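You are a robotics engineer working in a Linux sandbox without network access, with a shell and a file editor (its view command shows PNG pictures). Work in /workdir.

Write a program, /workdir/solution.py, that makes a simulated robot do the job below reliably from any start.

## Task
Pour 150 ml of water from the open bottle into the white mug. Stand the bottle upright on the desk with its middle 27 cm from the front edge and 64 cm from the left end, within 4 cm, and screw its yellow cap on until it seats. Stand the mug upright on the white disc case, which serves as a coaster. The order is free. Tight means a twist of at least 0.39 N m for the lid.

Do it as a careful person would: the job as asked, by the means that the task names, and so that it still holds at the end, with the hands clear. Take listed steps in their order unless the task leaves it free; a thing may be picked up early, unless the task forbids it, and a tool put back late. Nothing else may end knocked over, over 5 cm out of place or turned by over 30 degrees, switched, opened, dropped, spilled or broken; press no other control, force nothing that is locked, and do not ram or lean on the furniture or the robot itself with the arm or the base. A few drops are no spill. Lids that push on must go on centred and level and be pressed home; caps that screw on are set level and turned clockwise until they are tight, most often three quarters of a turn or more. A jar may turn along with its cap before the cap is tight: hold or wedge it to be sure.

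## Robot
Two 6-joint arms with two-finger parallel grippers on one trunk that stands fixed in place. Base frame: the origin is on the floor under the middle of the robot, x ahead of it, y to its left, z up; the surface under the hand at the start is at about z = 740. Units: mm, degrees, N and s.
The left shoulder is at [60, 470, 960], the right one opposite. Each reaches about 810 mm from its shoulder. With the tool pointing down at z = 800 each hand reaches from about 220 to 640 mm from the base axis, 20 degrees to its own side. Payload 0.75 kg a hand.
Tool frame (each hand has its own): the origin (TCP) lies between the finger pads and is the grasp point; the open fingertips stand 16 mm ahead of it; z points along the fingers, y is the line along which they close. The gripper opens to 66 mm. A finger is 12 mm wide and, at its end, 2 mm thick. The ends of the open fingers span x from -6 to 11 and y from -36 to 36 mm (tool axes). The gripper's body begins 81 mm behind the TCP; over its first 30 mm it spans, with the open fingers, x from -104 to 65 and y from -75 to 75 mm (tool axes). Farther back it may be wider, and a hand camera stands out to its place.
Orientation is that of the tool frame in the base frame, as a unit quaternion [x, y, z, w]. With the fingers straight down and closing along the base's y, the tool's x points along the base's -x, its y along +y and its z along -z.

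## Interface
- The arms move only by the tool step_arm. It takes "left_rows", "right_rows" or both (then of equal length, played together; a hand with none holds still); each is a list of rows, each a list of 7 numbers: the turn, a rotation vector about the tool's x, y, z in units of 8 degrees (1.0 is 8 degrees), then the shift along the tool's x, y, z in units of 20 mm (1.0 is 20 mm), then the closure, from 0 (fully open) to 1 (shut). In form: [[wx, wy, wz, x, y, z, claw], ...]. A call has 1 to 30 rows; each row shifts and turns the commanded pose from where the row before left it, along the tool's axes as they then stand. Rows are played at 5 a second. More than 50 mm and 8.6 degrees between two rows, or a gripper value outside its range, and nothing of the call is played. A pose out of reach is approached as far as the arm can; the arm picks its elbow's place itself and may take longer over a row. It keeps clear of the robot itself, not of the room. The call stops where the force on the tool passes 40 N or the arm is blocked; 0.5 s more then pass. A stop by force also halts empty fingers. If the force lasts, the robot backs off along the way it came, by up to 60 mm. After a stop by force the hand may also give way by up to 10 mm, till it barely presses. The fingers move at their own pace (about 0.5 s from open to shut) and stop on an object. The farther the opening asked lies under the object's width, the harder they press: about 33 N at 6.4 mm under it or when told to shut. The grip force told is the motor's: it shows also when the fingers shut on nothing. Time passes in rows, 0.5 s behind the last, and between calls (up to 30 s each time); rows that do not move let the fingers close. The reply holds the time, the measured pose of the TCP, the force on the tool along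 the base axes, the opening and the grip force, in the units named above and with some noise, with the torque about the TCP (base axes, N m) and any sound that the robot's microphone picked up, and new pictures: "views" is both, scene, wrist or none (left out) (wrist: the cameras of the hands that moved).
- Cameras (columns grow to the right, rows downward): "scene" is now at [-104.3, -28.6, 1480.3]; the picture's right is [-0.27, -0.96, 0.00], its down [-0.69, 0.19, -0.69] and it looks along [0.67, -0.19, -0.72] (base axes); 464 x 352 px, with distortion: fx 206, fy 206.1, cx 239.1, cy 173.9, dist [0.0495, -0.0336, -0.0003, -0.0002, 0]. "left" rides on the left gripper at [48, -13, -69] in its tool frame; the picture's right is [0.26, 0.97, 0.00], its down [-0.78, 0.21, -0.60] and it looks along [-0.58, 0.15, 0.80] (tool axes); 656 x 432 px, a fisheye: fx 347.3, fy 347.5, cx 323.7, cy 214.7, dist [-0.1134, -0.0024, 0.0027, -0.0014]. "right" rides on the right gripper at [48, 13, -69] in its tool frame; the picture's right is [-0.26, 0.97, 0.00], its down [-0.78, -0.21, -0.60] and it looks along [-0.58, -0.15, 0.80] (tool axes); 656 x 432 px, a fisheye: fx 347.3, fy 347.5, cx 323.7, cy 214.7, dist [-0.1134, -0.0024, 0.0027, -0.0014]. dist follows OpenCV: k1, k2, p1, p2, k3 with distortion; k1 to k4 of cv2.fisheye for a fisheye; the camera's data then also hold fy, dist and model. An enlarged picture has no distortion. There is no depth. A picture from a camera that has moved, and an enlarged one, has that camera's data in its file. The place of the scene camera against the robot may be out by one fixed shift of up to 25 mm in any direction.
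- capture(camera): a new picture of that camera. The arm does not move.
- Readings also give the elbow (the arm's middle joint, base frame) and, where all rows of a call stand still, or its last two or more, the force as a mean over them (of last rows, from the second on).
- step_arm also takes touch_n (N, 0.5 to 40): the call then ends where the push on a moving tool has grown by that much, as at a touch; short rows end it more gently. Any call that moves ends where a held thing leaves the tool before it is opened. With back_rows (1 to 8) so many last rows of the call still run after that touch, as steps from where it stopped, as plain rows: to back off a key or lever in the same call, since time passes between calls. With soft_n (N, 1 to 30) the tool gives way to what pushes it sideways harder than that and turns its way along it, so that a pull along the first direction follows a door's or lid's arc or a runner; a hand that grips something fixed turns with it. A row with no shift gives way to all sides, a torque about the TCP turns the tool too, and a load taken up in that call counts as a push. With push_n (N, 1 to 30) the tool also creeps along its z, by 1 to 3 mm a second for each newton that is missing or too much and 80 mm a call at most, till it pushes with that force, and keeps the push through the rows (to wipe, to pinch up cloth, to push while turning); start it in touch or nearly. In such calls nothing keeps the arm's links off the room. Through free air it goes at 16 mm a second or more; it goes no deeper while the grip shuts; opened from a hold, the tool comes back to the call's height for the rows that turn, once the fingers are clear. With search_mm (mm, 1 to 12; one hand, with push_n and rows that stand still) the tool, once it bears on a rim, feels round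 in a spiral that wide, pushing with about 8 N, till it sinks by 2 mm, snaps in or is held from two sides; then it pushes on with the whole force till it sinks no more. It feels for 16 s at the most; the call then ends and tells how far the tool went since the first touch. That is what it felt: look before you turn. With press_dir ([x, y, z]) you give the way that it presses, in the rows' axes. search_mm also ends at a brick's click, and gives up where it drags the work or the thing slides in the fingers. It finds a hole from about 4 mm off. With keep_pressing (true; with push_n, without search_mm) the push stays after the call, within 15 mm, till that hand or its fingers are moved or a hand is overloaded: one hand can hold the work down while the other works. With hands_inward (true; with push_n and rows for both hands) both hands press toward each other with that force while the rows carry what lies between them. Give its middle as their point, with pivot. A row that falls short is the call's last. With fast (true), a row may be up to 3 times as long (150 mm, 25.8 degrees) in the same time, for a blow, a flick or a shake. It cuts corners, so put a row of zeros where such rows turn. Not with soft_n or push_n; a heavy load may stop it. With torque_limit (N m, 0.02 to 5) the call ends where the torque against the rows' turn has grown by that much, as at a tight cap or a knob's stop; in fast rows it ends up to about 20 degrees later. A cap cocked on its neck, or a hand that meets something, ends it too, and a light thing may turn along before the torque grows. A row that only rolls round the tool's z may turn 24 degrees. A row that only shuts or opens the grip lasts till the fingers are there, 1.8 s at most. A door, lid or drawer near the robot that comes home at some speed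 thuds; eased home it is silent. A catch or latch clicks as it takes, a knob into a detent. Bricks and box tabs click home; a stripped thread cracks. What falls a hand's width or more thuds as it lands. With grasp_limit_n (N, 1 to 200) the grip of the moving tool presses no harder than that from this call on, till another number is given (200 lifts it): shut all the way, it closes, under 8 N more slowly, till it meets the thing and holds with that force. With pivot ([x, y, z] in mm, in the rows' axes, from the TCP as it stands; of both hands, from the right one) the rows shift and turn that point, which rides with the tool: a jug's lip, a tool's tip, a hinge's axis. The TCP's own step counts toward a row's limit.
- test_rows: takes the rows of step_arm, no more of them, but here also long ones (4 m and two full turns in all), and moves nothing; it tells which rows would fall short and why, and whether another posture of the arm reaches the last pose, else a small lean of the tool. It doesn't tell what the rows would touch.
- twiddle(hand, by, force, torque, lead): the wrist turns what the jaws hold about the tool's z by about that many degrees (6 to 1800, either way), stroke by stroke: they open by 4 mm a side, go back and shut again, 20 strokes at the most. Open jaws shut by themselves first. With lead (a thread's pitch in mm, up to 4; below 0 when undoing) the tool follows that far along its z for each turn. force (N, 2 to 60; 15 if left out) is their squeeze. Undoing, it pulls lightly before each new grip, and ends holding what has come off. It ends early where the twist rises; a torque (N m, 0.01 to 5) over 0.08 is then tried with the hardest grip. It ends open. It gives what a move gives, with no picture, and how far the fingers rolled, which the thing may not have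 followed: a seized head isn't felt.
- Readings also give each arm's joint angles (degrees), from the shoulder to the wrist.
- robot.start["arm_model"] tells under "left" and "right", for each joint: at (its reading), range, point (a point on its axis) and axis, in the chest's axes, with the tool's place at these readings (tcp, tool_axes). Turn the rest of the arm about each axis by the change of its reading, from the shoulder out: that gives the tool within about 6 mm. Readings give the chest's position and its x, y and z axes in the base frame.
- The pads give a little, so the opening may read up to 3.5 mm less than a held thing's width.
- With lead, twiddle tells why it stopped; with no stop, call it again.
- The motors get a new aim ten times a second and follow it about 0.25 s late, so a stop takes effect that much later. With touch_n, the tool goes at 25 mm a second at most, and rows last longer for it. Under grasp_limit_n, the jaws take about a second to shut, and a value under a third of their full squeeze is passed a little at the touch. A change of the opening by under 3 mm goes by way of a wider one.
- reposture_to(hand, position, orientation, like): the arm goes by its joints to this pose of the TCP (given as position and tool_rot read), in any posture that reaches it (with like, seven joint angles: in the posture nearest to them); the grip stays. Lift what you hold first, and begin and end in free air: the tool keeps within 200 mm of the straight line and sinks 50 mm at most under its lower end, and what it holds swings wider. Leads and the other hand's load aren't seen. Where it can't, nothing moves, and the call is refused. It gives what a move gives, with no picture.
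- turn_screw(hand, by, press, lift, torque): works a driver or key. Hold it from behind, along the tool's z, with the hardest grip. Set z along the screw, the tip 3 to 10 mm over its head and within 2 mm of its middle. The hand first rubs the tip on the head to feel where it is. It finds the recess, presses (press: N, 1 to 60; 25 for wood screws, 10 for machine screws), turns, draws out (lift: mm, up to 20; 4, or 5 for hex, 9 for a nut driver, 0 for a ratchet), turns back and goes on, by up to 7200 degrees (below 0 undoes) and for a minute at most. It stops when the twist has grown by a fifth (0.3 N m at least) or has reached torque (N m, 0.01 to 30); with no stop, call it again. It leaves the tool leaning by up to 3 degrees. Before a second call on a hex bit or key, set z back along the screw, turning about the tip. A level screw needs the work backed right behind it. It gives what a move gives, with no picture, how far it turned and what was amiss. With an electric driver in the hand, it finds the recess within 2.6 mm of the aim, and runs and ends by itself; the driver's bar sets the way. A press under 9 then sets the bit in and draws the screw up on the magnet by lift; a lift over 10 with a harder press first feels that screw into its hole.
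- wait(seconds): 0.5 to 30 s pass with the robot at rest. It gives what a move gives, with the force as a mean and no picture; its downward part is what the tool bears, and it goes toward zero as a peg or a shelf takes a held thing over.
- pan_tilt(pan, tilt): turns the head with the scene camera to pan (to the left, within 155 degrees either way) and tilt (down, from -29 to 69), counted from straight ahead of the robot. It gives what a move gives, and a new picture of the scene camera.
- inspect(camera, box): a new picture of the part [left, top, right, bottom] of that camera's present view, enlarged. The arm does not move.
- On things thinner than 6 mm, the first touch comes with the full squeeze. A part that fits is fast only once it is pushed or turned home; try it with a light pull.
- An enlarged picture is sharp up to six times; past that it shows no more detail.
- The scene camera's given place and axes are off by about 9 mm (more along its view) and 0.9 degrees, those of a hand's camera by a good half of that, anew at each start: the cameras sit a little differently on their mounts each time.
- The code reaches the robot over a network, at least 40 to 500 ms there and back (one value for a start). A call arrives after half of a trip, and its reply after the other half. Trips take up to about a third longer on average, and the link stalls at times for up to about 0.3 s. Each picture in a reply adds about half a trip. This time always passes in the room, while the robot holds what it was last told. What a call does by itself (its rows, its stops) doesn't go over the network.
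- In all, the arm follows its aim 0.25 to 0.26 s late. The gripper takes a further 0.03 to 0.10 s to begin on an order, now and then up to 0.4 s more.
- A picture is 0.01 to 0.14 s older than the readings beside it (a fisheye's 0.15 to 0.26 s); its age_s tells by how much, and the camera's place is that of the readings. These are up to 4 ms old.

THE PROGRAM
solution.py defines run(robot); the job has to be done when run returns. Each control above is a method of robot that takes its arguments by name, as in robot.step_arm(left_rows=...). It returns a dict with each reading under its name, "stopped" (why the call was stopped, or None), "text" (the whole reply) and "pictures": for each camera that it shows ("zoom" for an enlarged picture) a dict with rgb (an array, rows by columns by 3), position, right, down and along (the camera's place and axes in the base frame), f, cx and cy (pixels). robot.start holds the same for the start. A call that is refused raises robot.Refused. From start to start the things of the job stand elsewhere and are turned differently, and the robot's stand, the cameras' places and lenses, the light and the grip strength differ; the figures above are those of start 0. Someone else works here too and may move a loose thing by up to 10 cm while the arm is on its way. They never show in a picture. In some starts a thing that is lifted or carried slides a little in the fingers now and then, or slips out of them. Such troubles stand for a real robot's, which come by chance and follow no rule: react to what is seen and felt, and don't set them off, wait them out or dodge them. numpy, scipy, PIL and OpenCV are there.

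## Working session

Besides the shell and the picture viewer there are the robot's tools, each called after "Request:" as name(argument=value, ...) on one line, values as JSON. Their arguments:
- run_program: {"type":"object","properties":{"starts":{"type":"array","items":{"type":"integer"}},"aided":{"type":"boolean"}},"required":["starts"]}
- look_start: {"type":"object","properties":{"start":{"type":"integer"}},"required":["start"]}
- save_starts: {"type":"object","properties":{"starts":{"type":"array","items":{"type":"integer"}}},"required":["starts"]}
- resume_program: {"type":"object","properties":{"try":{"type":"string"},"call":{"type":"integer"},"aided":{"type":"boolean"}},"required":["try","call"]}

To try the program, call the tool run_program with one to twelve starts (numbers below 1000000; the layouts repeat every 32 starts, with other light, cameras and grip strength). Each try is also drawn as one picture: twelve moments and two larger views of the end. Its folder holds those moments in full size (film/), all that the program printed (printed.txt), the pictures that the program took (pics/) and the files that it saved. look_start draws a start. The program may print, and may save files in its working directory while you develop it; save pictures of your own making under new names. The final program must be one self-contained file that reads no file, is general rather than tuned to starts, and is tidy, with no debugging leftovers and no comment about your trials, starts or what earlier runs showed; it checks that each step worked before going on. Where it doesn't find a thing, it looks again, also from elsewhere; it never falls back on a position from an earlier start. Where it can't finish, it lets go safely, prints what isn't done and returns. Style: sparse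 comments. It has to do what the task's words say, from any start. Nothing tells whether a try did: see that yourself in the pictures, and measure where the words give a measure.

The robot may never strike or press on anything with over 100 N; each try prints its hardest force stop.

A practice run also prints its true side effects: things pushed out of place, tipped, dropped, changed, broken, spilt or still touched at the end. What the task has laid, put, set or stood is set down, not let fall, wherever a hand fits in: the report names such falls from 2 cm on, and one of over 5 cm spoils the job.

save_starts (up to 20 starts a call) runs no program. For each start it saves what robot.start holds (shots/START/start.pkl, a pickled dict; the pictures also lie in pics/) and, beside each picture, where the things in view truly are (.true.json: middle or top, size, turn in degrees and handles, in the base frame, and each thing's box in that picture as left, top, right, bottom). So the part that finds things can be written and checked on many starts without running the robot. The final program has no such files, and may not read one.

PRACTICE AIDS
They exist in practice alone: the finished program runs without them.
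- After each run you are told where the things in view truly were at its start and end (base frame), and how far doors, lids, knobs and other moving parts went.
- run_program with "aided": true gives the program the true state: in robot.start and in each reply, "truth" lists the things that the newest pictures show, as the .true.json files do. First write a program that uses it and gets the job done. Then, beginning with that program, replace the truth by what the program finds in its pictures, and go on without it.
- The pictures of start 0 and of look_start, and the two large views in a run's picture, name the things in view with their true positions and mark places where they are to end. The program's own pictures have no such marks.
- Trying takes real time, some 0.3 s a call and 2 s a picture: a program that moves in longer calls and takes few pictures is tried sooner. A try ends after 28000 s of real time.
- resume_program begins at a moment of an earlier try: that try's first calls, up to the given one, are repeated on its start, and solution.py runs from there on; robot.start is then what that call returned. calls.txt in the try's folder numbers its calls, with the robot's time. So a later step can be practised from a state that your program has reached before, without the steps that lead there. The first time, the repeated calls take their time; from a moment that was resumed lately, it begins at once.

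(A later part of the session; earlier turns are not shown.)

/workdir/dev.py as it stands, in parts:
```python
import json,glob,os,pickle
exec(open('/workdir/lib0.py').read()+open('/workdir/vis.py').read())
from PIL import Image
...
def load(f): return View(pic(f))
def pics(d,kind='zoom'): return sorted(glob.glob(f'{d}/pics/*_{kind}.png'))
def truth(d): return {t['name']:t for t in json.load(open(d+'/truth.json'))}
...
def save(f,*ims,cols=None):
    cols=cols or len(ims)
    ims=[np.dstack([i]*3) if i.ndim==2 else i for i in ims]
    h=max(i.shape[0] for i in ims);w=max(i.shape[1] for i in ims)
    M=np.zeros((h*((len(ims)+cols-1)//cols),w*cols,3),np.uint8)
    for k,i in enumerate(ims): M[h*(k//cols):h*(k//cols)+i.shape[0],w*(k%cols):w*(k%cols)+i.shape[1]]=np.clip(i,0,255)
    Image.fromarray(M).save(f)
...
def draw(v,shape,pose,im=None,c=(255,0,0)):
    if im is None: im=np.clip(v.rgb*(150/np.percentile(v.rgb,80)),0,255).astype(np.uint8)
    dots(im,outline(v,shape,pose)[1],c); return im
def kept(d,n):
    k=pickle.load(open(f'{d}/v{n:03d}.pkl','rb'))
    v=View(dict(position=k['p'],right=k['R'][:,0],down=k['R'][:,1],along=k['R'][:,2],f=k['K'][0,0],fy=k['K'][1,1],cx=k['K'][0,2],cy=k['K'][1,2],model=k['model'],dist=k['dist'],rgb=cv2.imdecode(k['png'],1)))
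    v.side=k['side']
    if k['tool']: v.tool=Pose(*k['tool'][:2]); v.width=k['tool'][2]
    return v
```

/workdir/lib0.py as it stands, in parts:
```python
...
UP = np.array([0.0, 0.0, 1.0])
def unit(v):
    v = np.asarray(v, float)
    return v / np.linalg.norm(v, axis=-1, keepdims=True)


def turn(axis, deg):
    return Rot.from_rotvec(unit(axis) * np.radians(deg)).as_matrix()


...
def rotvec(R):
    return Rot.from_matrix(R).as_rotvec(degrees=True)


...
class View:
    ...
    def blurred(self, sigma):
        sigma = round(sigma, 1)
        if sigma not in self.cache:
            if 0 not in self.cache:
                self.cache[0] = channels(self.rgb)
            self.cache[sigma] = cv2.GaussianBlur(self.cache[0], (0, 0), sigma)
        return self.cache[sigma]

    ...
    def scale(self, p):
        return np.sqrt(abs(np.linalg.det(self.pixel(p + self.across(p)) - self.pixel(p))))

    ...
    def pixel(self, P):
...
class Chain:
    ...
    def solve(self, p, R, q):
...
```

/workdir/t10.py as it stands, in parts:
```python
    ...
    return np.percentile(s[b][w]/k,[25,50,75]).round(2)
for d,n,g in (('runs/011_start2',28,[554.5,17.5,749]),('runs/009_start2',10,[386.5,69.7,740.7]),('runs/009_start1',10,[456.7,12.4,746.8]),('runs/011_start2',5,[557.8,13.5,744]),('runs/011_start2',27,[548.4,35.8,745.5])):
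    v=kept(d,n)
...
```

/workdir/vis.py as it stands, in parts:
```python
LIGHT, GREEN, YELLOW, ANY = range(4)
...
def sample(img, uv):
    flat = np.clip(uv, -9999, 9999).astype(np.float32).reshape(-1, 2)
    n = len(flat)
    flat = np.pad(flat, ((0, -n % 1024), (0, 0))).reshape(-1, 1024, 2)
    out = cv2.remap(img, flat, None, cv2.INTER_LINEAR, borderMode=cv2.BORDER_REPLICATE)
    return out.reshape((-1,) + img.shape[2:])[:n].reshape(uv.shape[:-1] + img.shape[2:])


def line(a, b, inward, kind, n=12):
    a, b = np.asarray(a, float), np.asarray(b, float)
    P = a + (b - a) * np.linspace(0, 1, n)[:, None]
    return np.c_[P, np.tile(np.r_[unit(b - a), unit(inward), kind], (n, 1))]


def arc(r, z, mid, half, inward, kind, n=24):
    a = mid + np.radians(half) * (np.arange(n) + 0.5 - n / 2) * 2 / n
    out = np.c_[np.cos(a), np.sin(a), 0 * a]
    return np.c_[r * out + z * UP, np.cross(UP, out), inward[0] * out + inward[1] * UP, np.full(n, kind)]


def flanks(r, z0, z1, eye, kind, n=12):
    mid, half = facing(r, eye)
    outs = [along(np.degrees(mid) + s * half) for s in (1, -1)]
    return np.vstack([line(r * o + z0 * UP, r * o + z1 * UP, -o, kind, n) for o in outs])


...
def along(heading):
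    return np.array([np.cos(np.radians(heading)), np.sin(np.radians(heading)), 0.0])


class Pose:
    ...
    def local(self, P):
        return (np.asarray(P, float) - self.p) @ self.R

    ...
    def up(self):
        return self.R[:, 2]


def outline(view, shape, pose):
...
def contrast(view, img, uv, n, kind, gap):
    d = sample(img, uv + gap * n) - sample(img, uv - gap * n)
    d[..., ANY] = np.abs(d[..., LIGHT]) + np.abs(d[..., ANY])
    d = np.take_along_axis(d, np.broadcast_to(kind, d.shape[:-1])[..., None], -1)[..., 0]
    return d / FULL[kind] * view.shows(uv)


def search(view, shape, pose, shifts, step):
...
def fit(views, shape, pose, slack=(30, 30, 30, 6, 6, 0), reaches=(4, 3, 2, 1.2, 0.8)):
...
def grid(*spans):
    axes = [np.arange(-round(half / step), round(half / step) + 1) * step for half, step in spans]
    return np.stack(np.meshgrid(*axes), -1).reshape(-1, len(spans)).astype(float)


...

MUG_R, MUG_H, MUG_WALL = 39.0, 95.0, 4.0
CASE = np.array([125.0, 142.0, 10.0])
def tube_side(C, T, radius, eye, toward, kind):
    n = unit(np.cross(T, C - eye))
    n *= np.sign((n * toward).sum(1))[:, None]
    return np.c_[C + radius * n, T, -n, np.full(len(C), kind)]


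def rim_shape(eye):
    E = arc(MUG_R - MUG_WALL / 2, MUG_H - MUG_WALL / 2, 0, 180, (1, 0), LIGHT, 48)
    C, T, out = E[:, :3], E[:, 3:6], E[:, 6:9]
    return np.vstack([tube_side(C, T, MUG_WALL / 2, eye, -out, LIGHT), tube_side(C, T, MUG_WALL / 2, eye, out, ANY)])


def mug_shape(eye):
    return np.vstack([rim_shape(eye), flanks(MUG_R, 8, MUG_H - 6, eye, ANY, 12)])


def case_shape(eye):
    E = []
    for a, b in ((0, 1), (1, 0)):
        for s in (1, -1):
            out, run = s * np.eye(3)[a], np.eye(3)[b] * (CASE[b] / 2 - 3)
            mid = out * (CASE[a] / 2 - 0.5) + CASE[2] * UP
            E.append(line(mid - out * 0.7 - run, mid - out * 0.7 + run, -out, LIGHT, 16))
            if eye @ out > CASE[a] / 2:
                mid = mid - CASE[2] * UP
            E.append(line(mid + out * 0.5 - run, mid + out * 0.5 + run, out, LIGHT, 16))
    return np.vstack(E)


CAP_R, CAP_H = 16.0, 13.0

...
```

```bash
cd /workdir && sed -n '/view 25/,$p' runs/015_start2/log.txt | sed 's/goal \[[^]]*\] //; s/\[32.0, 32.0, 13.0\]//; s/\[64.0, 64.0, 213.0\]//; s/  */ /g' | grep -v view | cut -c1-260 | uniq
```

```text
right t 496.8 err [ 0.2 -0. 0.2] [-0.1 0. -0. ] F [-1.4 -0.2 -1.2] q [46. 33. 60. -0. 84. 1.] w 42.3 
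right t 499.4 err [ -3.8 0.9 -14. ] [-1. 1.5 -0. ] F [1.1 0.1 3.3] q [ 46. 34. 61. 0. 84. -150.] w 42.3 
 torque -0.1 0.07 -0.02 | -0.03 -0.07 -0.05 0.0
 TRUE water bottle [422.0, -97.0, 847.0] 133.0 0 [740.0, 953.0]
 TRUE lid [422.0, -97.0, 953.0] -5.0 0 [946.0, 960.0]
right t 501.9 err [ -2.3 -0.5 -14. ] [-1.4 1.4 -0. ] F [-9.3 -9.8 0.1] q [ 46. 34. 61. 0. 84. -150.] w 27.4 
right t 504.8 err [ -3.5 0.3 -14.5] [-1.5 1.3 0.6] F [-10.2 -13.1 0.4] q [ 46. 34. 61. -0. 84. -100.] w 27.4 
 torque 0.22 -0.18 0.07 | 0.06 -0.01 0.04 26.3
 TRUE water bottle [422.0, -97.0, 847.0] 133.0 0 [740.0, 954.0]
 TRUE lid [421.0, -97.0, 953.0] -54.0 1 [946.0, 959.0]
 TRUE water bottle [422.0, -97.0, 847.0] 133.0 0 [740.0, 953.0]
 TRUE lid [421.0, -97.0, 953.0] -54.0 1 [946.0, 959.0]
right t 510.0 err [ -3. 0.4 -14.9] [-1.3 1.2 0.7] F [12.2 11.2 9.7] q [ 46. 34. 61. 0. 84. -51.] w 27.4 
 torque -0.22 0.38 0.07 | 0.05 -0.2 0.02 26.7
 TRUE water bottle [421.0, -98.0, 847.0] 132.0 1 [740.0, 954.0]
 TRUE lid [420.0, -98.0, 952.0] -104.0 1 [945.0, 959.0]
 TRUE water bottle [421.0, -98.0, 847.0] 132.0 1 [740.0, 954.0]
 TRUE lid [420.0, -98.0, 952.0] -104.0 1 [945.0, 959.0]
right t 515.1 err [ -2.6 -0.4 -15.4] [-1.4 1.2 0.8] F [-6.4 -8.1 -0.6] q [46. 34. 61. -0. 84. -0.] w 27.4 
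 torque 0.43 -0.1 0.07 | 0.1 -0.19 0.05 26.7
 TRUE water bottle [420.0, -98.0, 847.0] 132.0 1 [739.0, 955.0]
 TRUE lid [418.0, -98.0, 952.0] -154.0 1 [945.0, 959.0]
 TRUE water bottle [420.0, -98.0, 847.0] 132.0 1 [739.0, 955.0]
 TRUE lid [418.0, -98.0, 952.0] -154.0 1 [945.0, 959.0]
right t 520.1 err [ -1.4 -1.5 -15.8] [-1.5 1.2 0.7] F [9.5 7.1 8. ] q [46. 34. 61. -0. 84. 49.] w 27.4 
 torque -0.28 0.36 0.07 | 0.05 -0.17 -0.1 27.0
 TRUE water bottle [420.0, -98.0, 847.0] 132.0 1 [739.0, 955.0]
 TRUE lid [418.0, -97.0, 951.0] 156.0 1 [944.0, 958.0]
 TRUE water bottle [420.0, -98.0, 847.0] 132.0 1 [739.0, 955.0]
 TRUE lid [418.0, -97.0, 951.0] 156.0 1 [944.0, 958.0]
right t 525.3 err [ -2.2 -2.2 -16.2] [-1.7 1.4 1.6] F [-2.7 -5. 0.7] q [46. 34. 61. -0. 84. 98.] w 27.4 
 torque 0.11 -0.13 0.29 | -0.09 -0.12 -0.31 27.0
 TRUE water bottle [421.0, -97.0, 847.0] 132.0 1 [740.0, 954.0]
 TRUE lid [419.0, -96.0, 951.0] 107.0 1 [944.0, 958.0]
 TRUE water bottle [421.0, -97.0, 847.0] 132.0 1 [740.0, 954.0]
 TRUE lid [419.0, -96.0, 951.0] 107.0 2 [944.0, 958.0]
right t 531.2 err [ -5.2 1.7 -16.9] [-1.6 1.5 3.5] F [6.3 4.7 4.8] q [ 46. 34. 61. 0. 84. 147.] w 27.4 
 torque -0.24 0.28 0.74 | -0.42 -0.06 -0.63 26.7
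 TRUE water bottle [419.0, -94.0, 847.0] 125.0 1 [740.0, 954.0]
 TRUE lid [418.0, -92.0, 951.0] 86.0 1 [944.0, 958.0]
 TRUE water bottle [419.0, -94.0, 847.0] 125.0 1 [740.0, 954.0]
 TRUE lid [418.0, -92.0, 951.0] 86.0 1 [943.0, 958.0]
right t 535.6 err [0. 0. 0.] [0. 0. 0.] F [1.5 1.7 0.8] q [ 46. 34. 61. 0. 84. 147.] w 42.5 right hand out of reach, approached as far as the arm can: row 1 (row 1: the arm can't take that pose from this posture; short by 0.0 mm and 3.0 degrees)
right t 539.7 err [ 0.4 -1.2 -2.4] [-0. 0.1 -0.7] F [-4.9 -4.6 -2.3] q [ 46. 34. 62. 0. 84. -149.] w 42.5 
 torque 0.09 -0.18 -0.05 | -0.15 -0.19 -0.08 0.1
 TRUE water bottle [419.0, -94.0, 847.0] 125.0 1 [740.0, 954.0]
 TRUE lid [418.0, -92.0, 951.0] 87.0 1 [944.0, 957.0]
right t 542.0 err [ 0.4 -1. -2.4] [-0. 0.2 -0.2] F [-5.3 -3.8 -0.3] q [ 46. 34. 62. 0. 84. -150.] w 27.4 
right t 546.6 err [-1.2 0.5 -2.8] [-0.1 -0.1 2.4] F [-7.9 -8.7 0.4] q [ 47. 34. 62. -0. 84. -102.] w 26.8 
 torque 0.3 -0.25 0.6 | -0.1 -0.04 -0.47 26.5
 TRUE water bottle [418.0, -95.0, 847.0] 125.0 0 [740.0, 954.0]
 TRUE lid [417.0, -95.0, 950.0] 86.0 0 [944.0, 957.0]
 TRUE water bottle [418.0, -95.0, 847.0] 125.0 0 [740.0, 954.0]
 TRUE lid [417.0, -95.0, 950.0] 86.0 0 [944.0, 957.0]
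right t 551.9 err [-0.6 0.2 -3.2] [-0.1 0.1 2.6] F [-0.1 -0.3 1.2] q [ 46. 35. 62. -0. 84. -52.] w 27.0 
 torque 0.26 -0.04 0.61 | 0.01 0.02 -0.45 27.0
 TRUE water bottle [418.0, -95.0, 847.0] 125.0 0 [740.0, 954.0]
 TRUE lid [417.0, -95.0, 950.0] 86.0 0 [944.0, 957.0]
 TRUE water bottle [418.0, -95.0, 847.0] 125.0 0 [740.0, 954.0]
 TRUE lid [417.0, -95.0, 950.0] 85.0 0 [944.0, 957.0]
right t 557.0 err [-1. 0.1 -3.1] [-0.3 0. 2.9] F [ 0.5 -0.9 -0.6] q [46. 35. 62. -0. 84. -3.] w 27.2 
 torque -0.28 0.2 0.74 | 0.33 0.28 -0.5 26.4
 TRUE water bottle [418.0, -95.0, 847.0] 124.0 1 [740.0, 954.0]
 TRUE lid [416.0, -95.0, 950.0] 85.0 1 [944.0, 957.0]
 TRUE water bottle [418.0, -95.0, 847.0] 124.0 1 [740.0, 954.0]
 TRUE lid [416.0, -94.0, 950.0] 85.0 1 [944.0, 957.0]
right t 562.2 err [-0.3 0.4 -3. ] [-0.2 -0.2 2.5] F [ 2.3 2.1 -0.5] q [46. 34. 62. -0. 84. 48.] w 27.0 
 torque 0.19 0.01 0.61 | 0.19 0.08 -0.58 26.8
 TRUE water bottle [418.0, -95.0, 847.0] 124.0 1 [740.0, 954.0]
 TRUE lid [417.0, -94.0, 950.0] 85.0 1 [944.0, 957.0]
 TRUE water bottle [418.0, -95.0, 847.0] 124.0 1 [740.0, 954.0]
 TRUE lid [417.0, -94.0, 950.0] 85.0 1 [944.0, 957.0]
right t 567.3 err [ 1.2 -1.6 -3.3] [-0.2 -0.2 2.8] F [12.3 12.1 7.3] q [46. 34. 62. -0. 84. 97.] w 27.1 
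 torque -0.3 0.31 0.59 | 0.12 0.08 -0.6 27.1
 TRUE water bottle [418.0, -94.0, 847.0] 124.0 1 [740.0, 954.0]
 TRUE lid [417.0, -94.0, 950.0] 84.0 1 [944.0, 957.0]
 TRUE water bottle [418.0, -94.0, 847.0] 124.0 1 [740.0, 954.0]
 TRUE lid [417.0, -94.0, 950.0] 84.0 1 [944.0, 957.0]
right t 572.5 err [-0.7 -1. -3.6] [-0.1 0.2 3. ] F [4.7 4.1 4. ] q [ 46. 34. 62. 0. 84. 147.] w 26.8 
 torque -0.4 0.32 0.73 | -0.03 -0.01 -0.7 26.9
 TRUE water bottle [418.0, -94.0, 847.0] 123.0 1 [740.0, 954.0]
 TRUE lid [417.0, -94.0, 950.0] 83.0 1 [944.0, 957.0]
 TRUE water bottle [418.0, -94.0, 847.0] 123.0 1 [740.0, 954.0]
 TRUE lid [417.0, -93.0, 950.0] 83.0 1 [944.0, 957.0]
right t 577.0 err [-0.3 -0.9 -3.3] [-0.1 0.3 0.2] F [-10.3 -10.7 -4.3] q [ 46. 34. 62. 0. 84. 150.] w 41.5 
right t 580.9 err [ 0.7 -1. -2.8] [ 0. 0. -0.6] F [2.5 2.5 1. ] q [ 46. 34. 62. 0. 84. -149.] w 41.5 
 torque -0.01 -0.03 -0.03 | 0.1 0.01 -0.04 0.0
 TRUE water bottle [419.0, -94.0, 847.0] 123.0 0 [740.0, 953.0]
 TRUE lid [418.0, -93.0, 950.0] 83.0 0 [944.0, 957.0]
right t 583.3 err [ 0.3 -0.4 -3. ] [ 0.1 0.1 -0.1] F [1.8 3.5 1.3] q [ 46. 34. 62. 0. 84. -150.] w 27.0 
right t 585.7 err [0. 0. 0.] [0. 0. 0.] F [1.8 2.5 1.6] q [ 47. 34. 62. 0. 84. -136.] w 27.0 stopped in row 4 (right hand): the torque grew by the amount asked; the commanded pose is now the measured one
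 torque -0.08 0.0 -0.31 | 0.28 0.09 0.19 27.2
 TRUE water bottle [419.0, -93.0, 847.0] 121.0 0 [740.0, 953.0]
 TRUE lid [419.0, -93.0, 950.0] 82.0 0 [944.0, 957.0]
 TRUE water bottle [419.0, -93.0, 847.0] 121.0 0 [740.0, 953.0]
 TRUE lid [419.0, -93.0, 950.0] 82.0 0 [944.0, 957.0]
```

```bash
cd /workdir
cat > t12.py <<'EOF'
from dev import *
ims=[]
g=lambda v:np.clip(v.rgb*(170/np.percentile(v.rgb,85)),0,255).astype(np.uint8)
for s in [0,1,6]:
    z=pics(f'runs/005_start{s}'); V=[load(f) for f in z]
    ims+=[g(V[0]),g(V[4]),g(V[5])]
save('pics/m.png',*ims,cols=3)
EOF
python3 t12.py; ls runs/005_start0/pics | grep png
```

```text
000_left.png
000_right.png
000_scene.png
006_scene.png
007_zoom.png
008_zoom.png
009_zoom.png
010_zoom.png
011_zoom.png
012_scene.png
013_zoom.png
```

View /workdir/pics/m.png

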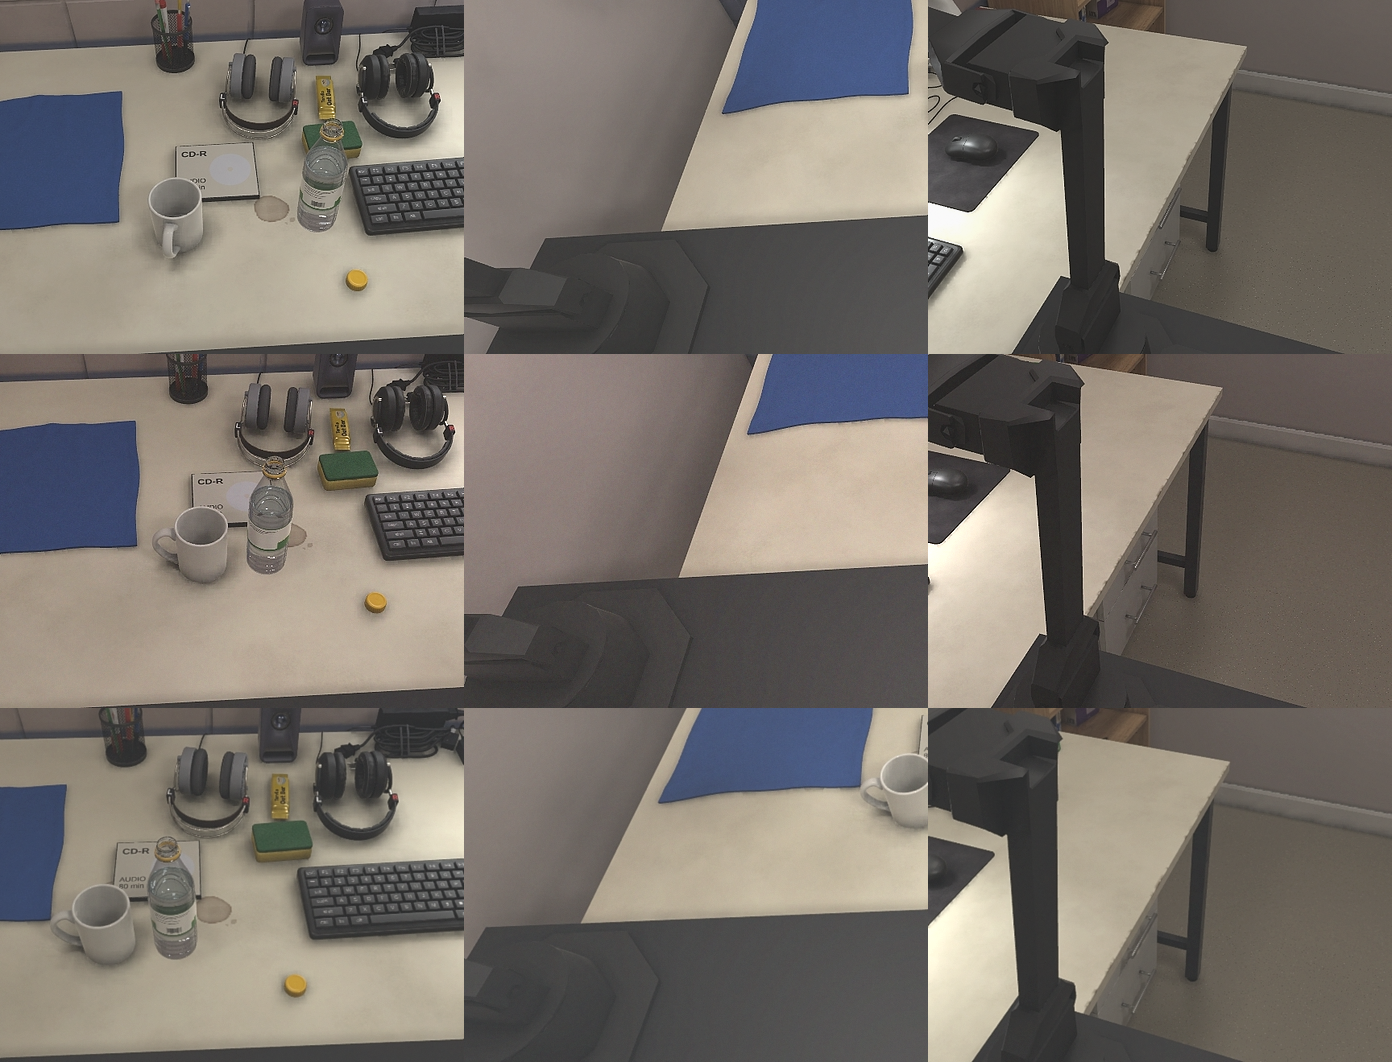

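```bash
cd /workdir && python3 - <<'EOF'
s=open('vis.py').read()
s=s.replace("MUG_R, MUG_H, MUG_WALL = 39.0, 95.0, 4.0","MUG_R, MUG_H, MUG_WALL = 39.0, 95.0, 3.2")
a=s.index("def rim_shape"); b=s.index("def case_shape")
s=s[:a]+'''def rim_shape(eye):
    E = arc(MUG_R - MUG_WALL / 2, MUG_H - MUG_WALL / 2, 0, 180, (1, 0), LIGHT, 64)
    C, T, out = E[:, :3], E[:, 3:6], E[:, 6:9]
    near = (out * (eye - C)).sum(1) > 0
    return np.vstack([tube_side(C, T, MUG_WALL / 2, eye, -out, LIGHT)[near],
                      tube_side(C, T, MUG_WALL / 2, eye, out, ANY)[~near],
                      arc(MUG_R - MUG_WALL + 0.3, MUG_H - 1, np.arctan2(-eye[1], -eye[0]), 80, (1, 0), LIGHT)])


def mug_shape(eye):
    return np.vstack([rim_shape(eye), flanks(MUG_R, 8, MUG_H - 6, eye, ANY, 12)])


def handle_shape(eye):
    a = np.radians(np.linspace(-75, 75, 14))
    C = np.c_[44 + 27.5 * np.cos(a), 0 * a, 50 + 28 * np.sin(a)]
    T = np.c_[-np.sin(a), 0 * a, np.cos(a)]
    n = np.cross(T, C - eye)
    E = np.vstack([tube_side(C, T, 5.5, eye, s * n, ANY) for s in (1, -1)])
    path = E[:, None, :3] + np.linspace(2, 90, 30)[:, None] * unit(eye - E[:, :3])[:, None]
    return E[~((np.hypot(path[..., 0], path[..., 1]) < MUG_R) & (path[..., 2] < MUG_H)).any(1)]


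'''+s[b:]
open('vis.py','w').write(s)
EOF
cat > per.py <<'EOF'


def best(view, shape, pose, shifts, step):
    score = search(view, shape, pose, shifts, step)
    return Pose(pose.p + shifts[score.argmax()], pose.R, score.max())


def find_edge(view, mid, inward, half):
    run = half * np.cross(UP, inward)
    shape = lambda eye: line(-run, run, inward, LIGHT, 60)
    shifts = grid((130, 2)) * inward
    found = max((best(view, shape, Pose(mid, turn(UP, a)), shifts, 3) for a in range(-12, 13)), key=lambda f: f.score)
    return fit([view], shape, found, (5, 5, 0, 0, 0, 1), (4, 3))


def find_case(view, middle, span):
    light = view.blurred(0.5)[..., LIGHT]
    line_map = np.clip(cv2.morphologyEx(light, cv2.MORPH_BLACKHAT, np.ones((5, 5))) / 0.25, 0, 1)
    line_map *= cv2.dilate(light, np.ones((5, 5))) > np.percentile(light, 75) - 0.45
    line_map = cv2.GaussianBlur(line_map, (0, 0), 0.8)
    n = int(span / 2) + 40
    cells = np.stack(np.meshgrid(np.arange(-n, n + 1), np.arange(-n, n + 1), [0], indexing="ij"), -1)[:, :, 0] * 2.0
    a, b = (CASE[:2] / 4).round().astype(int)
    border = np.zeros((2 * a + 9, 2 * b + 9), np.float32)
    border[:], border[3:-3, 3:-3], border[6:-6, 6:-6] = -0.5, 1, -0.5
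    border[9:-9, 9:-9] = 0
    found = []
    for yaw in range(-90, 90, 3):
        frame = Pose(middle, turn(UP, yaw))
        score = cv2.filter2D(sample(line_map, view.pixel(frame(cells + CASE[2] * UP))), -1, border) / (12 * (a + b))
        found.append(Pose(frame(cells.reshape(-1, 3)[score.argmax()]), frame.R, score.max()))
    return max(found, key=lambda f: f.score)


def find_handle(view, mug):
    yaws = np.arange(0, 360, 4)
    score = []
    for yaw in yaws:
        _, uv, n, kind = outline(view, handle_shape, Pose(mug.p, mug.R @ turn(UP, yaw)))
        gap = max(2 * view.scale(mug.p), 1)
        score.append(np.clip(contrast(view, view.blurred(0.6 * gap), uv, n, kind, gap), 0, 1).sum() / (len(uv) + 6))
    return yaws[np.argmax(score)], np.array(score)
EOF
sed -i "s#open('/workdir/vis.py').read())#open('/workdir/vis.py').read()+open('/workdir/per.py').read())#" dev.py
cat > t13.py <<'EOF'
from dev import *
import time
ims=[]
for s in [0,1,3,6,7,9,13,21]:
    d=f'runs/005_start{s}'; z=pics(d); V=[load(f) for f in z];T=truth(d);t=time.time()
    S=np.c_[grid((240,2.5),(300,2.5))];S=np.c_[S,0*S[:,0]]
    F={};E={}
    for name,shape,nm,k in (('rim',rim_shape,'mug',2),('bot',bottle_shape,'water bottle',1)):
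        p=best(V[0],shape,Pose([450,-50,740]),S,2.5)
        c=np.array(T[nm]['centre'])
        if nm=='mug': c=c-19*along(T[nm]['yaw'])
        F[name]=f=fit([V[k]],mug_shape if nm=='mug' else shape,p,(20,20,20,.5,.5,0)); E[name]=f.p-[*c[:2],740]
    zd=(F['rim'].p[2]+F['bot'].p[2])/2
    C=np.array(T['sealed white disc case']['centre']); G=C+[-150,-120,-5]
    l=find_edge(V[4],np.array([420,520,zd]),np.array([0,-1.,0]),130); f=find_edge(V[5],np.array([130,-1050,zd]),np.array([1.,0,0]),220)
    g=np.linalg.solve([f.R[:2,0],-l.R[:2,1]],[f.R[:,0]@f.p+270,-l.R[:,1]@l.p+640])
    g2=np.array([f.p[0]+270,l.p[1]-640])
    t=time.time();c=find_case(V[0],np.array([520,-20,zd]),200); c2=fit([V[3]],case_shape,c,(10,10,5,.5,.5,3)); t=time.time()-t
    y,sc=find_handle(V[2],F['rim'])
    print(s,'mug',E['rim'].round(),round(F['rim'].score,2),'bot',E['bot'].round(),'edge',round(l.score,2),round(f.score,2),rotvec(l.R)[2].round(1),rotvec(f.R)[2].round(1),'goal',(g-G[:2]-E['bot'][:2]).round(),(g2-G[:2]-E['bot'][:2]).round(),(g2-G[:2]).round(),'case',round(c.score,2),round(c2.score,2),(c2.p-C+5*UP).round(),round(t,1),'handle',y,T['mug']['yaw']%360,sc.max().round(2),np.median(sc).round(2))
    ims.append(draw(V[2],handle_shape,Pose(F['rim'].p,turn(UP,T['mug']['yaw'])))[60:300,110:350])
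save('pics/m.png',*[cv2.resize(i,None,fx=1.4,fy=1.4) for i in ims],cols=4)
EOF
python3 t13.py
```

```text
0 mug [ -2. -27.  -3.] 0.88 bot [  7. -28. -10.] edge 1.0 1.0 0.5 0.2 goal [-20.  -9.] [-17.  -9.] [ -9. -36.] case 0.24 0.78 [  7. -28. -10.] 0.5 handle 328 169.0 0.56 0.22
1 mug [  4. -11.   6.] 0.87 bot [  9. -11.   1.] edge 1.0 1.0 0.5 0.5 goal [-5. -4.] [ 2. -4.] [ 11. -15.] case 0.14 0.49 [  7. -11.   2.] 0.5 handle 84 88.0 0.65 0.29
3 mug [-13.  -9.   8.] 0.87 bot [-6. -9.  1.] edge 1.0 1.0 0.6 0.5 goal [-3.  1.] [4. 1.] [-2. -7.] case 0.24 0.74 [-6. -7.  3.] 0.6 handle 176 166.0 0.53 0.19
6 mug [11. 16. 16.] 0.83 bot [16. 17.  9.] edge 1.0 1.0 -0.4 -0.3 goal [ 8. -1.] [ 3. -1.] [19. 16.] case 0.19 0.72 [18. 17.  8.] 0.6 handle 92 95.0 0.63 0.28
7 mug [ -8. -15.   7.] 0.85 bot [  3. -14.  -2.] edge 1.0 1.0 1.4 1.2 goal [-20.  -3.] [-0. -2.] [  3. -15.] case 0.25 0.79 [  1. -11.   0.] 0.5 handle 344 177.0 0.57 0.23
9 mug [  1. -20.  10.] 0.82 bot [  5. -21.   6.] edge 1.0 1.0 0.3 0.1 goal [-18.  -6.] [-16.  -5.] [-11. -26.] case 0.15 0.62 [  5. -22.   8.] 0.5 handle 180 180.0 0.71 0.24
13 mug [  6. -10.  29.] 0.81 bot [ 18. -11.  14.] edge 1.0 1.0 0.4 -0.0 goal [-22.   1.] [-22.   1.] [ -5. -10.] case 0.15 0.0 [ 217. -311.   22.] 0.8 handle 312 182.0 0.57 0.26
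21 mug [ -7. -16.  19.] 0.78 bot [ -0. -17.  10.] edge 1.0 1.0 0.7 0.4 goal [-14.  -1.] [-8. -1.] [ -8. -18.] case 0.16 0.61 [  0. -17.  16.] 0.5 handle 180 179.0 0.66 0.26
```

View /workdir/pics/m.png

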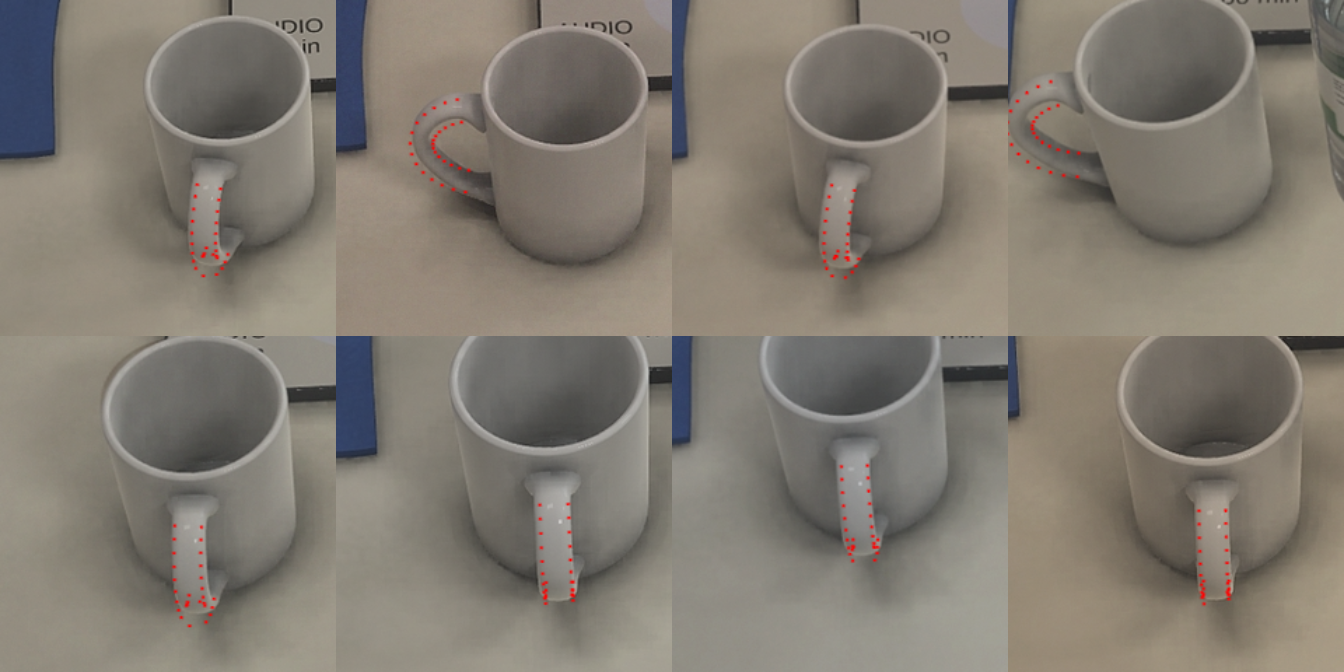

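```bash
cd /workdir && cat > t14.py <<'EOF'
from dev import *
ims=[]
for s in [13,1,9]:
    d=f'runs/005_start{s}'; z=pics(d); v=load(z[0])
    light = v.blurred(0.5)[..., LIGHT]
    m = np.clip(cv2.morphologyEx(light, cv2.MORPH_BLACKHAT, np.ones((5, 5))) / 0.25, 0, 1)
    m *= cv2.dilate(light, np.ones((5, 5))) > np.percentile(light, 75) - 0.45
    ims+=[v.rgb*(170/np.percentile(v.rgb,85)),m*255,128+v.blurred(1.5)[...,3]*600]
save('pics/m.png',*ims,cols=3)
EOF
python3 t14.py
```

```text
(no output)
```

View /workdir/pics/m.png

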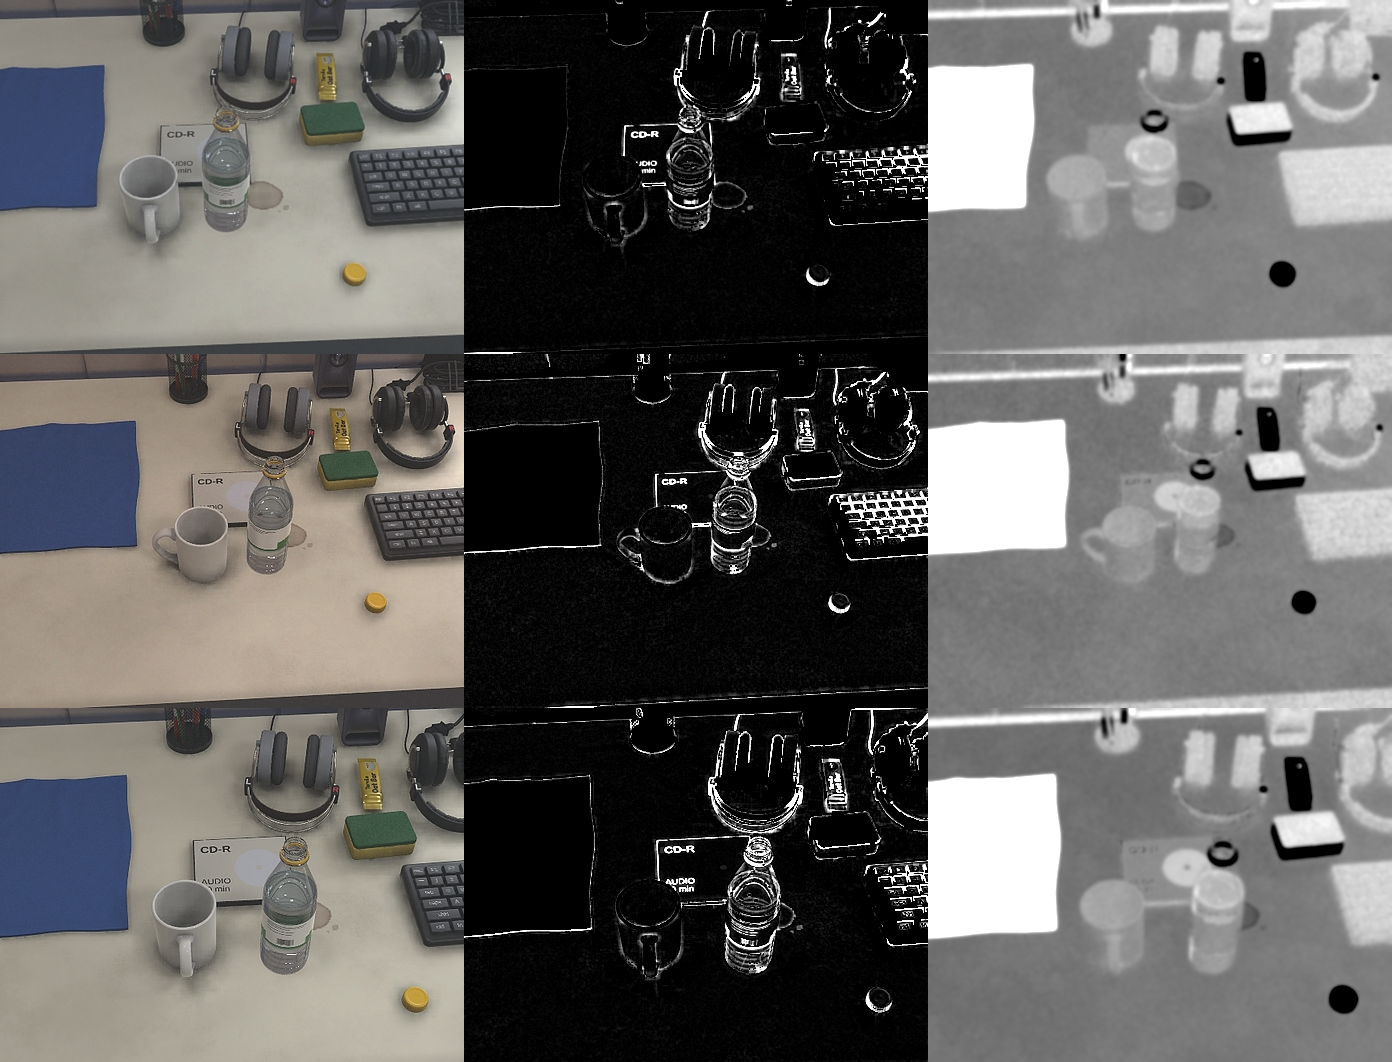

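```bash
cd /workdir && python3 - <<'EOF'
s=open('vis.py').read()
a=s.index("def handle_shape"); b=s.index("def case_shape")
s=s[:a]+s[b:]
open('vis.py','w').write(s)
s=open('per.py').read()
a=s.index("def find_case")
s=s[:a]+'''def find_case(view, middle, span):
    light = view.blurred(0.5)[..., LIGHT]
    lines = np.clip(cv2.morphologyEx(light, cv2.MORPH_BLACKHAT, np.ones((5, 5))) / 0.25, 0, 1)
    dark = np.float32(light < np.percentile(light, 75) - 0.45)
    maps = cv2.GaussianBlur(np.dstack([lines, dark]), (0, 0), 0.8)
    steps = np.arange(-span - 90, span + 90, 2.0)
    cells = np.stack(np.broadcast_arrays(steps[:, None], steps, CASE[2]), -1)
    a, b = (CASE[:2] / 4).round().astype(int) * 2
    border = np.zeros((a + 9, b + 9), np.float32)
    border[:], border[3:-3, 3:-3], border[6:-6, 6:-6], border[9:-9, 9:-9] = -0.5, 1, -0.5, 0
    found = []
    for yaw in range(-90, 90, 3):
        frame = Pose(middle, turn(UP, yaw))
        top = sample(maps, view.pixel(frame(cells)))
        score = cv2.filter2D(top[..., 0], -1, border) / (6 * (a + b)) - 0.5 * cv2.blur(top[..., 1], (b, a))
        found.append(Pose(frame(cells.reshape(-1, 3)[score.argmax()] - CASE[2] * UP), frame.R, score.max()))
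    return max(found, key=lambda f: f.score)


def handle_scores(view, mug, yaws):
    a = np.radians(np.linspace(-55, 80, 16))
    middle, run = np.c_[44 + 27 * np.cos(a), 0 * a, 51 + 27 * np.sin(a)], np.c_[-np.sin(a), 0 * a, np.cos(a)]
    img = view.blurred(max(0.9 * view.scale(mug.p), 0.7))
    read = lambda P: sample(img, view.pixel(mug(P)))[..., [LIGHT, ANY]]
    eye = mug.local(view.p)
    glaze = np.median(read(arc(MUG_R - 1.5, MUG_H, 0, 180, (1, 0), 0)[:, :3]), axis=0)
    scores = []
    for yaw in yaws:
        C, T = middle @ turn(UP, yaw).T, run @ turn(UP, yaw).T
        n = unit(np.cross(T, C - eye))
        path = C[:, None] + np.arange(2, 90, 3)[:, None] * unit(eye - C)[:, None]
        open_view = ~((np.hypot(path[..., 0], path[..., 1]) < MUG_R + 3) & (path[..., 2] < MUG_H + 3)).any(1)
        step = [np.abs(read(C + s * 7.5 * n) - read(C + s * 3.5 * n)) @ [1, 2] for s in (1, -1)]
        rough = np.abs(read(C + 3 * T) - read(C - 3 * T)) @ [1, 2]
        alike = np.exp(-(((read(C) - glaze) / [0.5, 0.06]) ** 2).sum(1))
        evidence = np.clip((np.sqrt(step[0] * step[1]) - rough) / 0.1, -0.3, 1) * alike
        scores.append((evidence * open_view).sum() / len(a) + 0.15 * (1 - open_view.mean()))
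    return np.array(scores)


def waterline(view, mug):
    eye = mug.local(view.p)
    heights = np.arange(4, MUG_H - 8, 0.5)
    wall = arc(MUG_R - MUG_WALL, 0, np.arctan2(-eye[1], -eye[0]), 55, (1, 0), 0, 56)[:, :3] + heights[:, None, None] * UP
    gate = wall + (eye - wall) * (MUG_H - wall[..., 2:]) / (eye[2] - wall[..., 2:])
    c = sample(view.blurred(0.8), view.pixel(mug(wall)))
    seen = np.hypot(gate[..., 0], gate[..., 1]) < MUG_R - MUG_WALL - 1.5
    step = c[:-5] - c[5:]
    vote = np.minimum(np.clip(step[..., ANY] / 0.04, -1, 1), np.clip(-step[..., LIGHT] / 0.06, -1, 1)) * seen[:-5]
    score = vote.sum(1) / np.maximum(seen[:-5].sum(1), 20)
    near = np.abs(np.arange(len(score)) - score.argmax()) <= 4
    weight = np.maximum(score - 0.5 * score.max(), 1e-9) * near
    return (heights[:-5] + 1.25) @ weight / weight.sum(), score.max()
'''
open('per.py','w').write(s)
EOF
cat > t14.py <<'EOF'
from dev import *
yaws=np.arange(0,360,4)
def rep(v,f,yaw):
    sc=handle_scores(v,f,yaws); far=np.abs((yaws-yaw+180)%360-180)>25
    return f'handle {yaws[sc.argmax()]} true {yaw%360} {sc[~far].max():.2f}/{sc[far].max():.2f}'
for s in [0,1,3,6,7,9,13,21]:
    d=f'runs/005_start{s}'; z=pics(d); V=[load(f) for f in z];T=truth(d)
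    S=np.c_[grid((240,2.5),(300,2.5))];S=np.c_[S,0*S[:,0]]
    f=fit([V[2]],mug_shape,best(V[0],rim_shape,Pose([450,-50,740]),S,2.5),(20,20,20,.5,.5,0))
    c=find_case(V[0],np.array([520,-20,f.p[2]-4]),200)
    print(s,rep(V[2],f,T['mug']['yaw']),'case',round(c.score,2),(c.p-T['sealed white disc case']['centre']).round())
for d,n,g,y in (('runs/011_start2',28,[554.5,17.5,749],171),('runs/009_start2',10,[386.5,69.7,740.7],162),('runs/009_start1',10,[456.7,12.4,746.8],88)):
    v=kept(d,n); f=fit([v],mug_shape,Pose(g)); print(f.p,f.up*57.3,round(f.score,2),rep(v,f,y))
d='runs/011_start2'
for k,th in enumerate(range(76,94,2)):
    o=f'{th} '
    for n in ((3+3*k,5+3*k,4+3*k) if th<92 else (28,27)):
        v=kept(d,n)
        f=fit([v],mug_shape,Pose([556,14,745])) if v.side else fit([v],mug_shape,Pose([548,36,745]),(10,10,10,.5,.5,0))
        z,sc=waterline(v,f); o+=f'| {v.side} {z:.1f} {sc:.2f} fit {f.score:.2f} {(f.up[:2]*57.3).round(1)} z{f.p[2]:.1f}'
    print(o)
EOF
python3 t14.py
```

```text
0 handle 168 true 169.0 0.46/0.18 case 0.23 [  4. -28. -12.]
1 handle 84 true 88.0 0.68/0.25 case 0.11 [  8. -12.  -3.]
3 handle 168 true 166.0 0.57/0.19 case 0.23 [-10.  -6.  -1.]
6 handle 92 true 95.0 0.53/0.30 case 0.14 [14. 16.  7.]
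7 handle 180 true 177.0 0.58/0.16 case 0.24 [ -2. -10.  -2.]
9 handle 180 true 180.0 0.69/0.23 case 0.11 [-160.  285.    1.]
13 handle 184 true 182.0 0.63/0.21 case 0.13 [-201. -320.   20.]
21 handle 180 true 179.0 0.69/0.22 case 0.11 [-165.  279.   10.]
[554.14  19.08 746.28] [ 0.62 -1.25 57.28] 0.56 handle 176 true 171 0.41/0.20
[384.94  70.6  737.11] [ 0.84 -2.13 57.25] 0.54 handle 164 true 162 0.53/0.29
[454.26  11.4  743.43] [-0.93 -1.22 57.28] 0.61 handle 84 true 88 0.43/0.22
76 | left 5.4 0.18 fit 0.44 [ 1.2 -1.4] z747.4| left 8.5 0.22 fit 0.47 [ 2.  -2.3] z750.6| None 35.2 0.05 fit 0.64 [-0.  0.] z744.6
78 | left 6.5 0.13 fit 0.45 [ 1.3 -1.6] z747.9| left 6.0 0.12 fit 0.46 [ 1.1 -1.3] z746.7| None 30.3 0.12 fit 0.66 [-0.  0.] z746.1
80 | left 12.7 -0.02 fit 0.50 [ 0.7 -0.8] z745.4| left 6.2 0.05 fit 0.48 [ 0.7 -1. ] z745.9| None 39.8 0.06 fit 0.66 [-0. -0.] z745.8
82 | left 5.9 0.08 fit 0.49 [ 0.3 -0.5] z744.0| left 21.1 0.40 fit 0.45 [ 0.1 -0.4] z743.3| None 30.2 0.94 fit 0.72 [-0. -0.] z745.3
84 | left 8.0 0.20 fit 0.53 [ 0.4 -0.5] z744.3| left 37.2 0.46 fit 0.48 [ 1.  -1.2] z746.5| None 39.6 0.81 fit 0.65 [0. 0.] z744.7
86 | left 41.8 0.33 fit 0.53 [ 0.8 -1.3] z746.7| left 50.1 0.38 fit 0.45 [ 1.5 -1.9] z749.0| None 49.4 0.65 fit 0.63 [ 0.  -0.1] z745.0
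88 | left 53.9 0.21 fit 0.49 [ 0.8 -1. ] z745.9| left 62.4 0.42 fit 0.47 [ 1.  -1.4] z746.7| None 60.6 0.28 fit 0.56 [ 0. -0.] z745.5
90 | left 67.7 0.39 fit 0.47 [ 1.  -1.4] z746.9| left 74.0 0.36 fit 0.46 [ 0.9 -1.3] z746.6| None 72.2 0.32 fit 0.57 [-0.  -0.1] z744.7
92 | left 71.2 1.00 fit 0.56 [ 0.6 -1.2] z746.2| None 73.1 1.00 fit 0.78 [-0. -0.] z745.4
```

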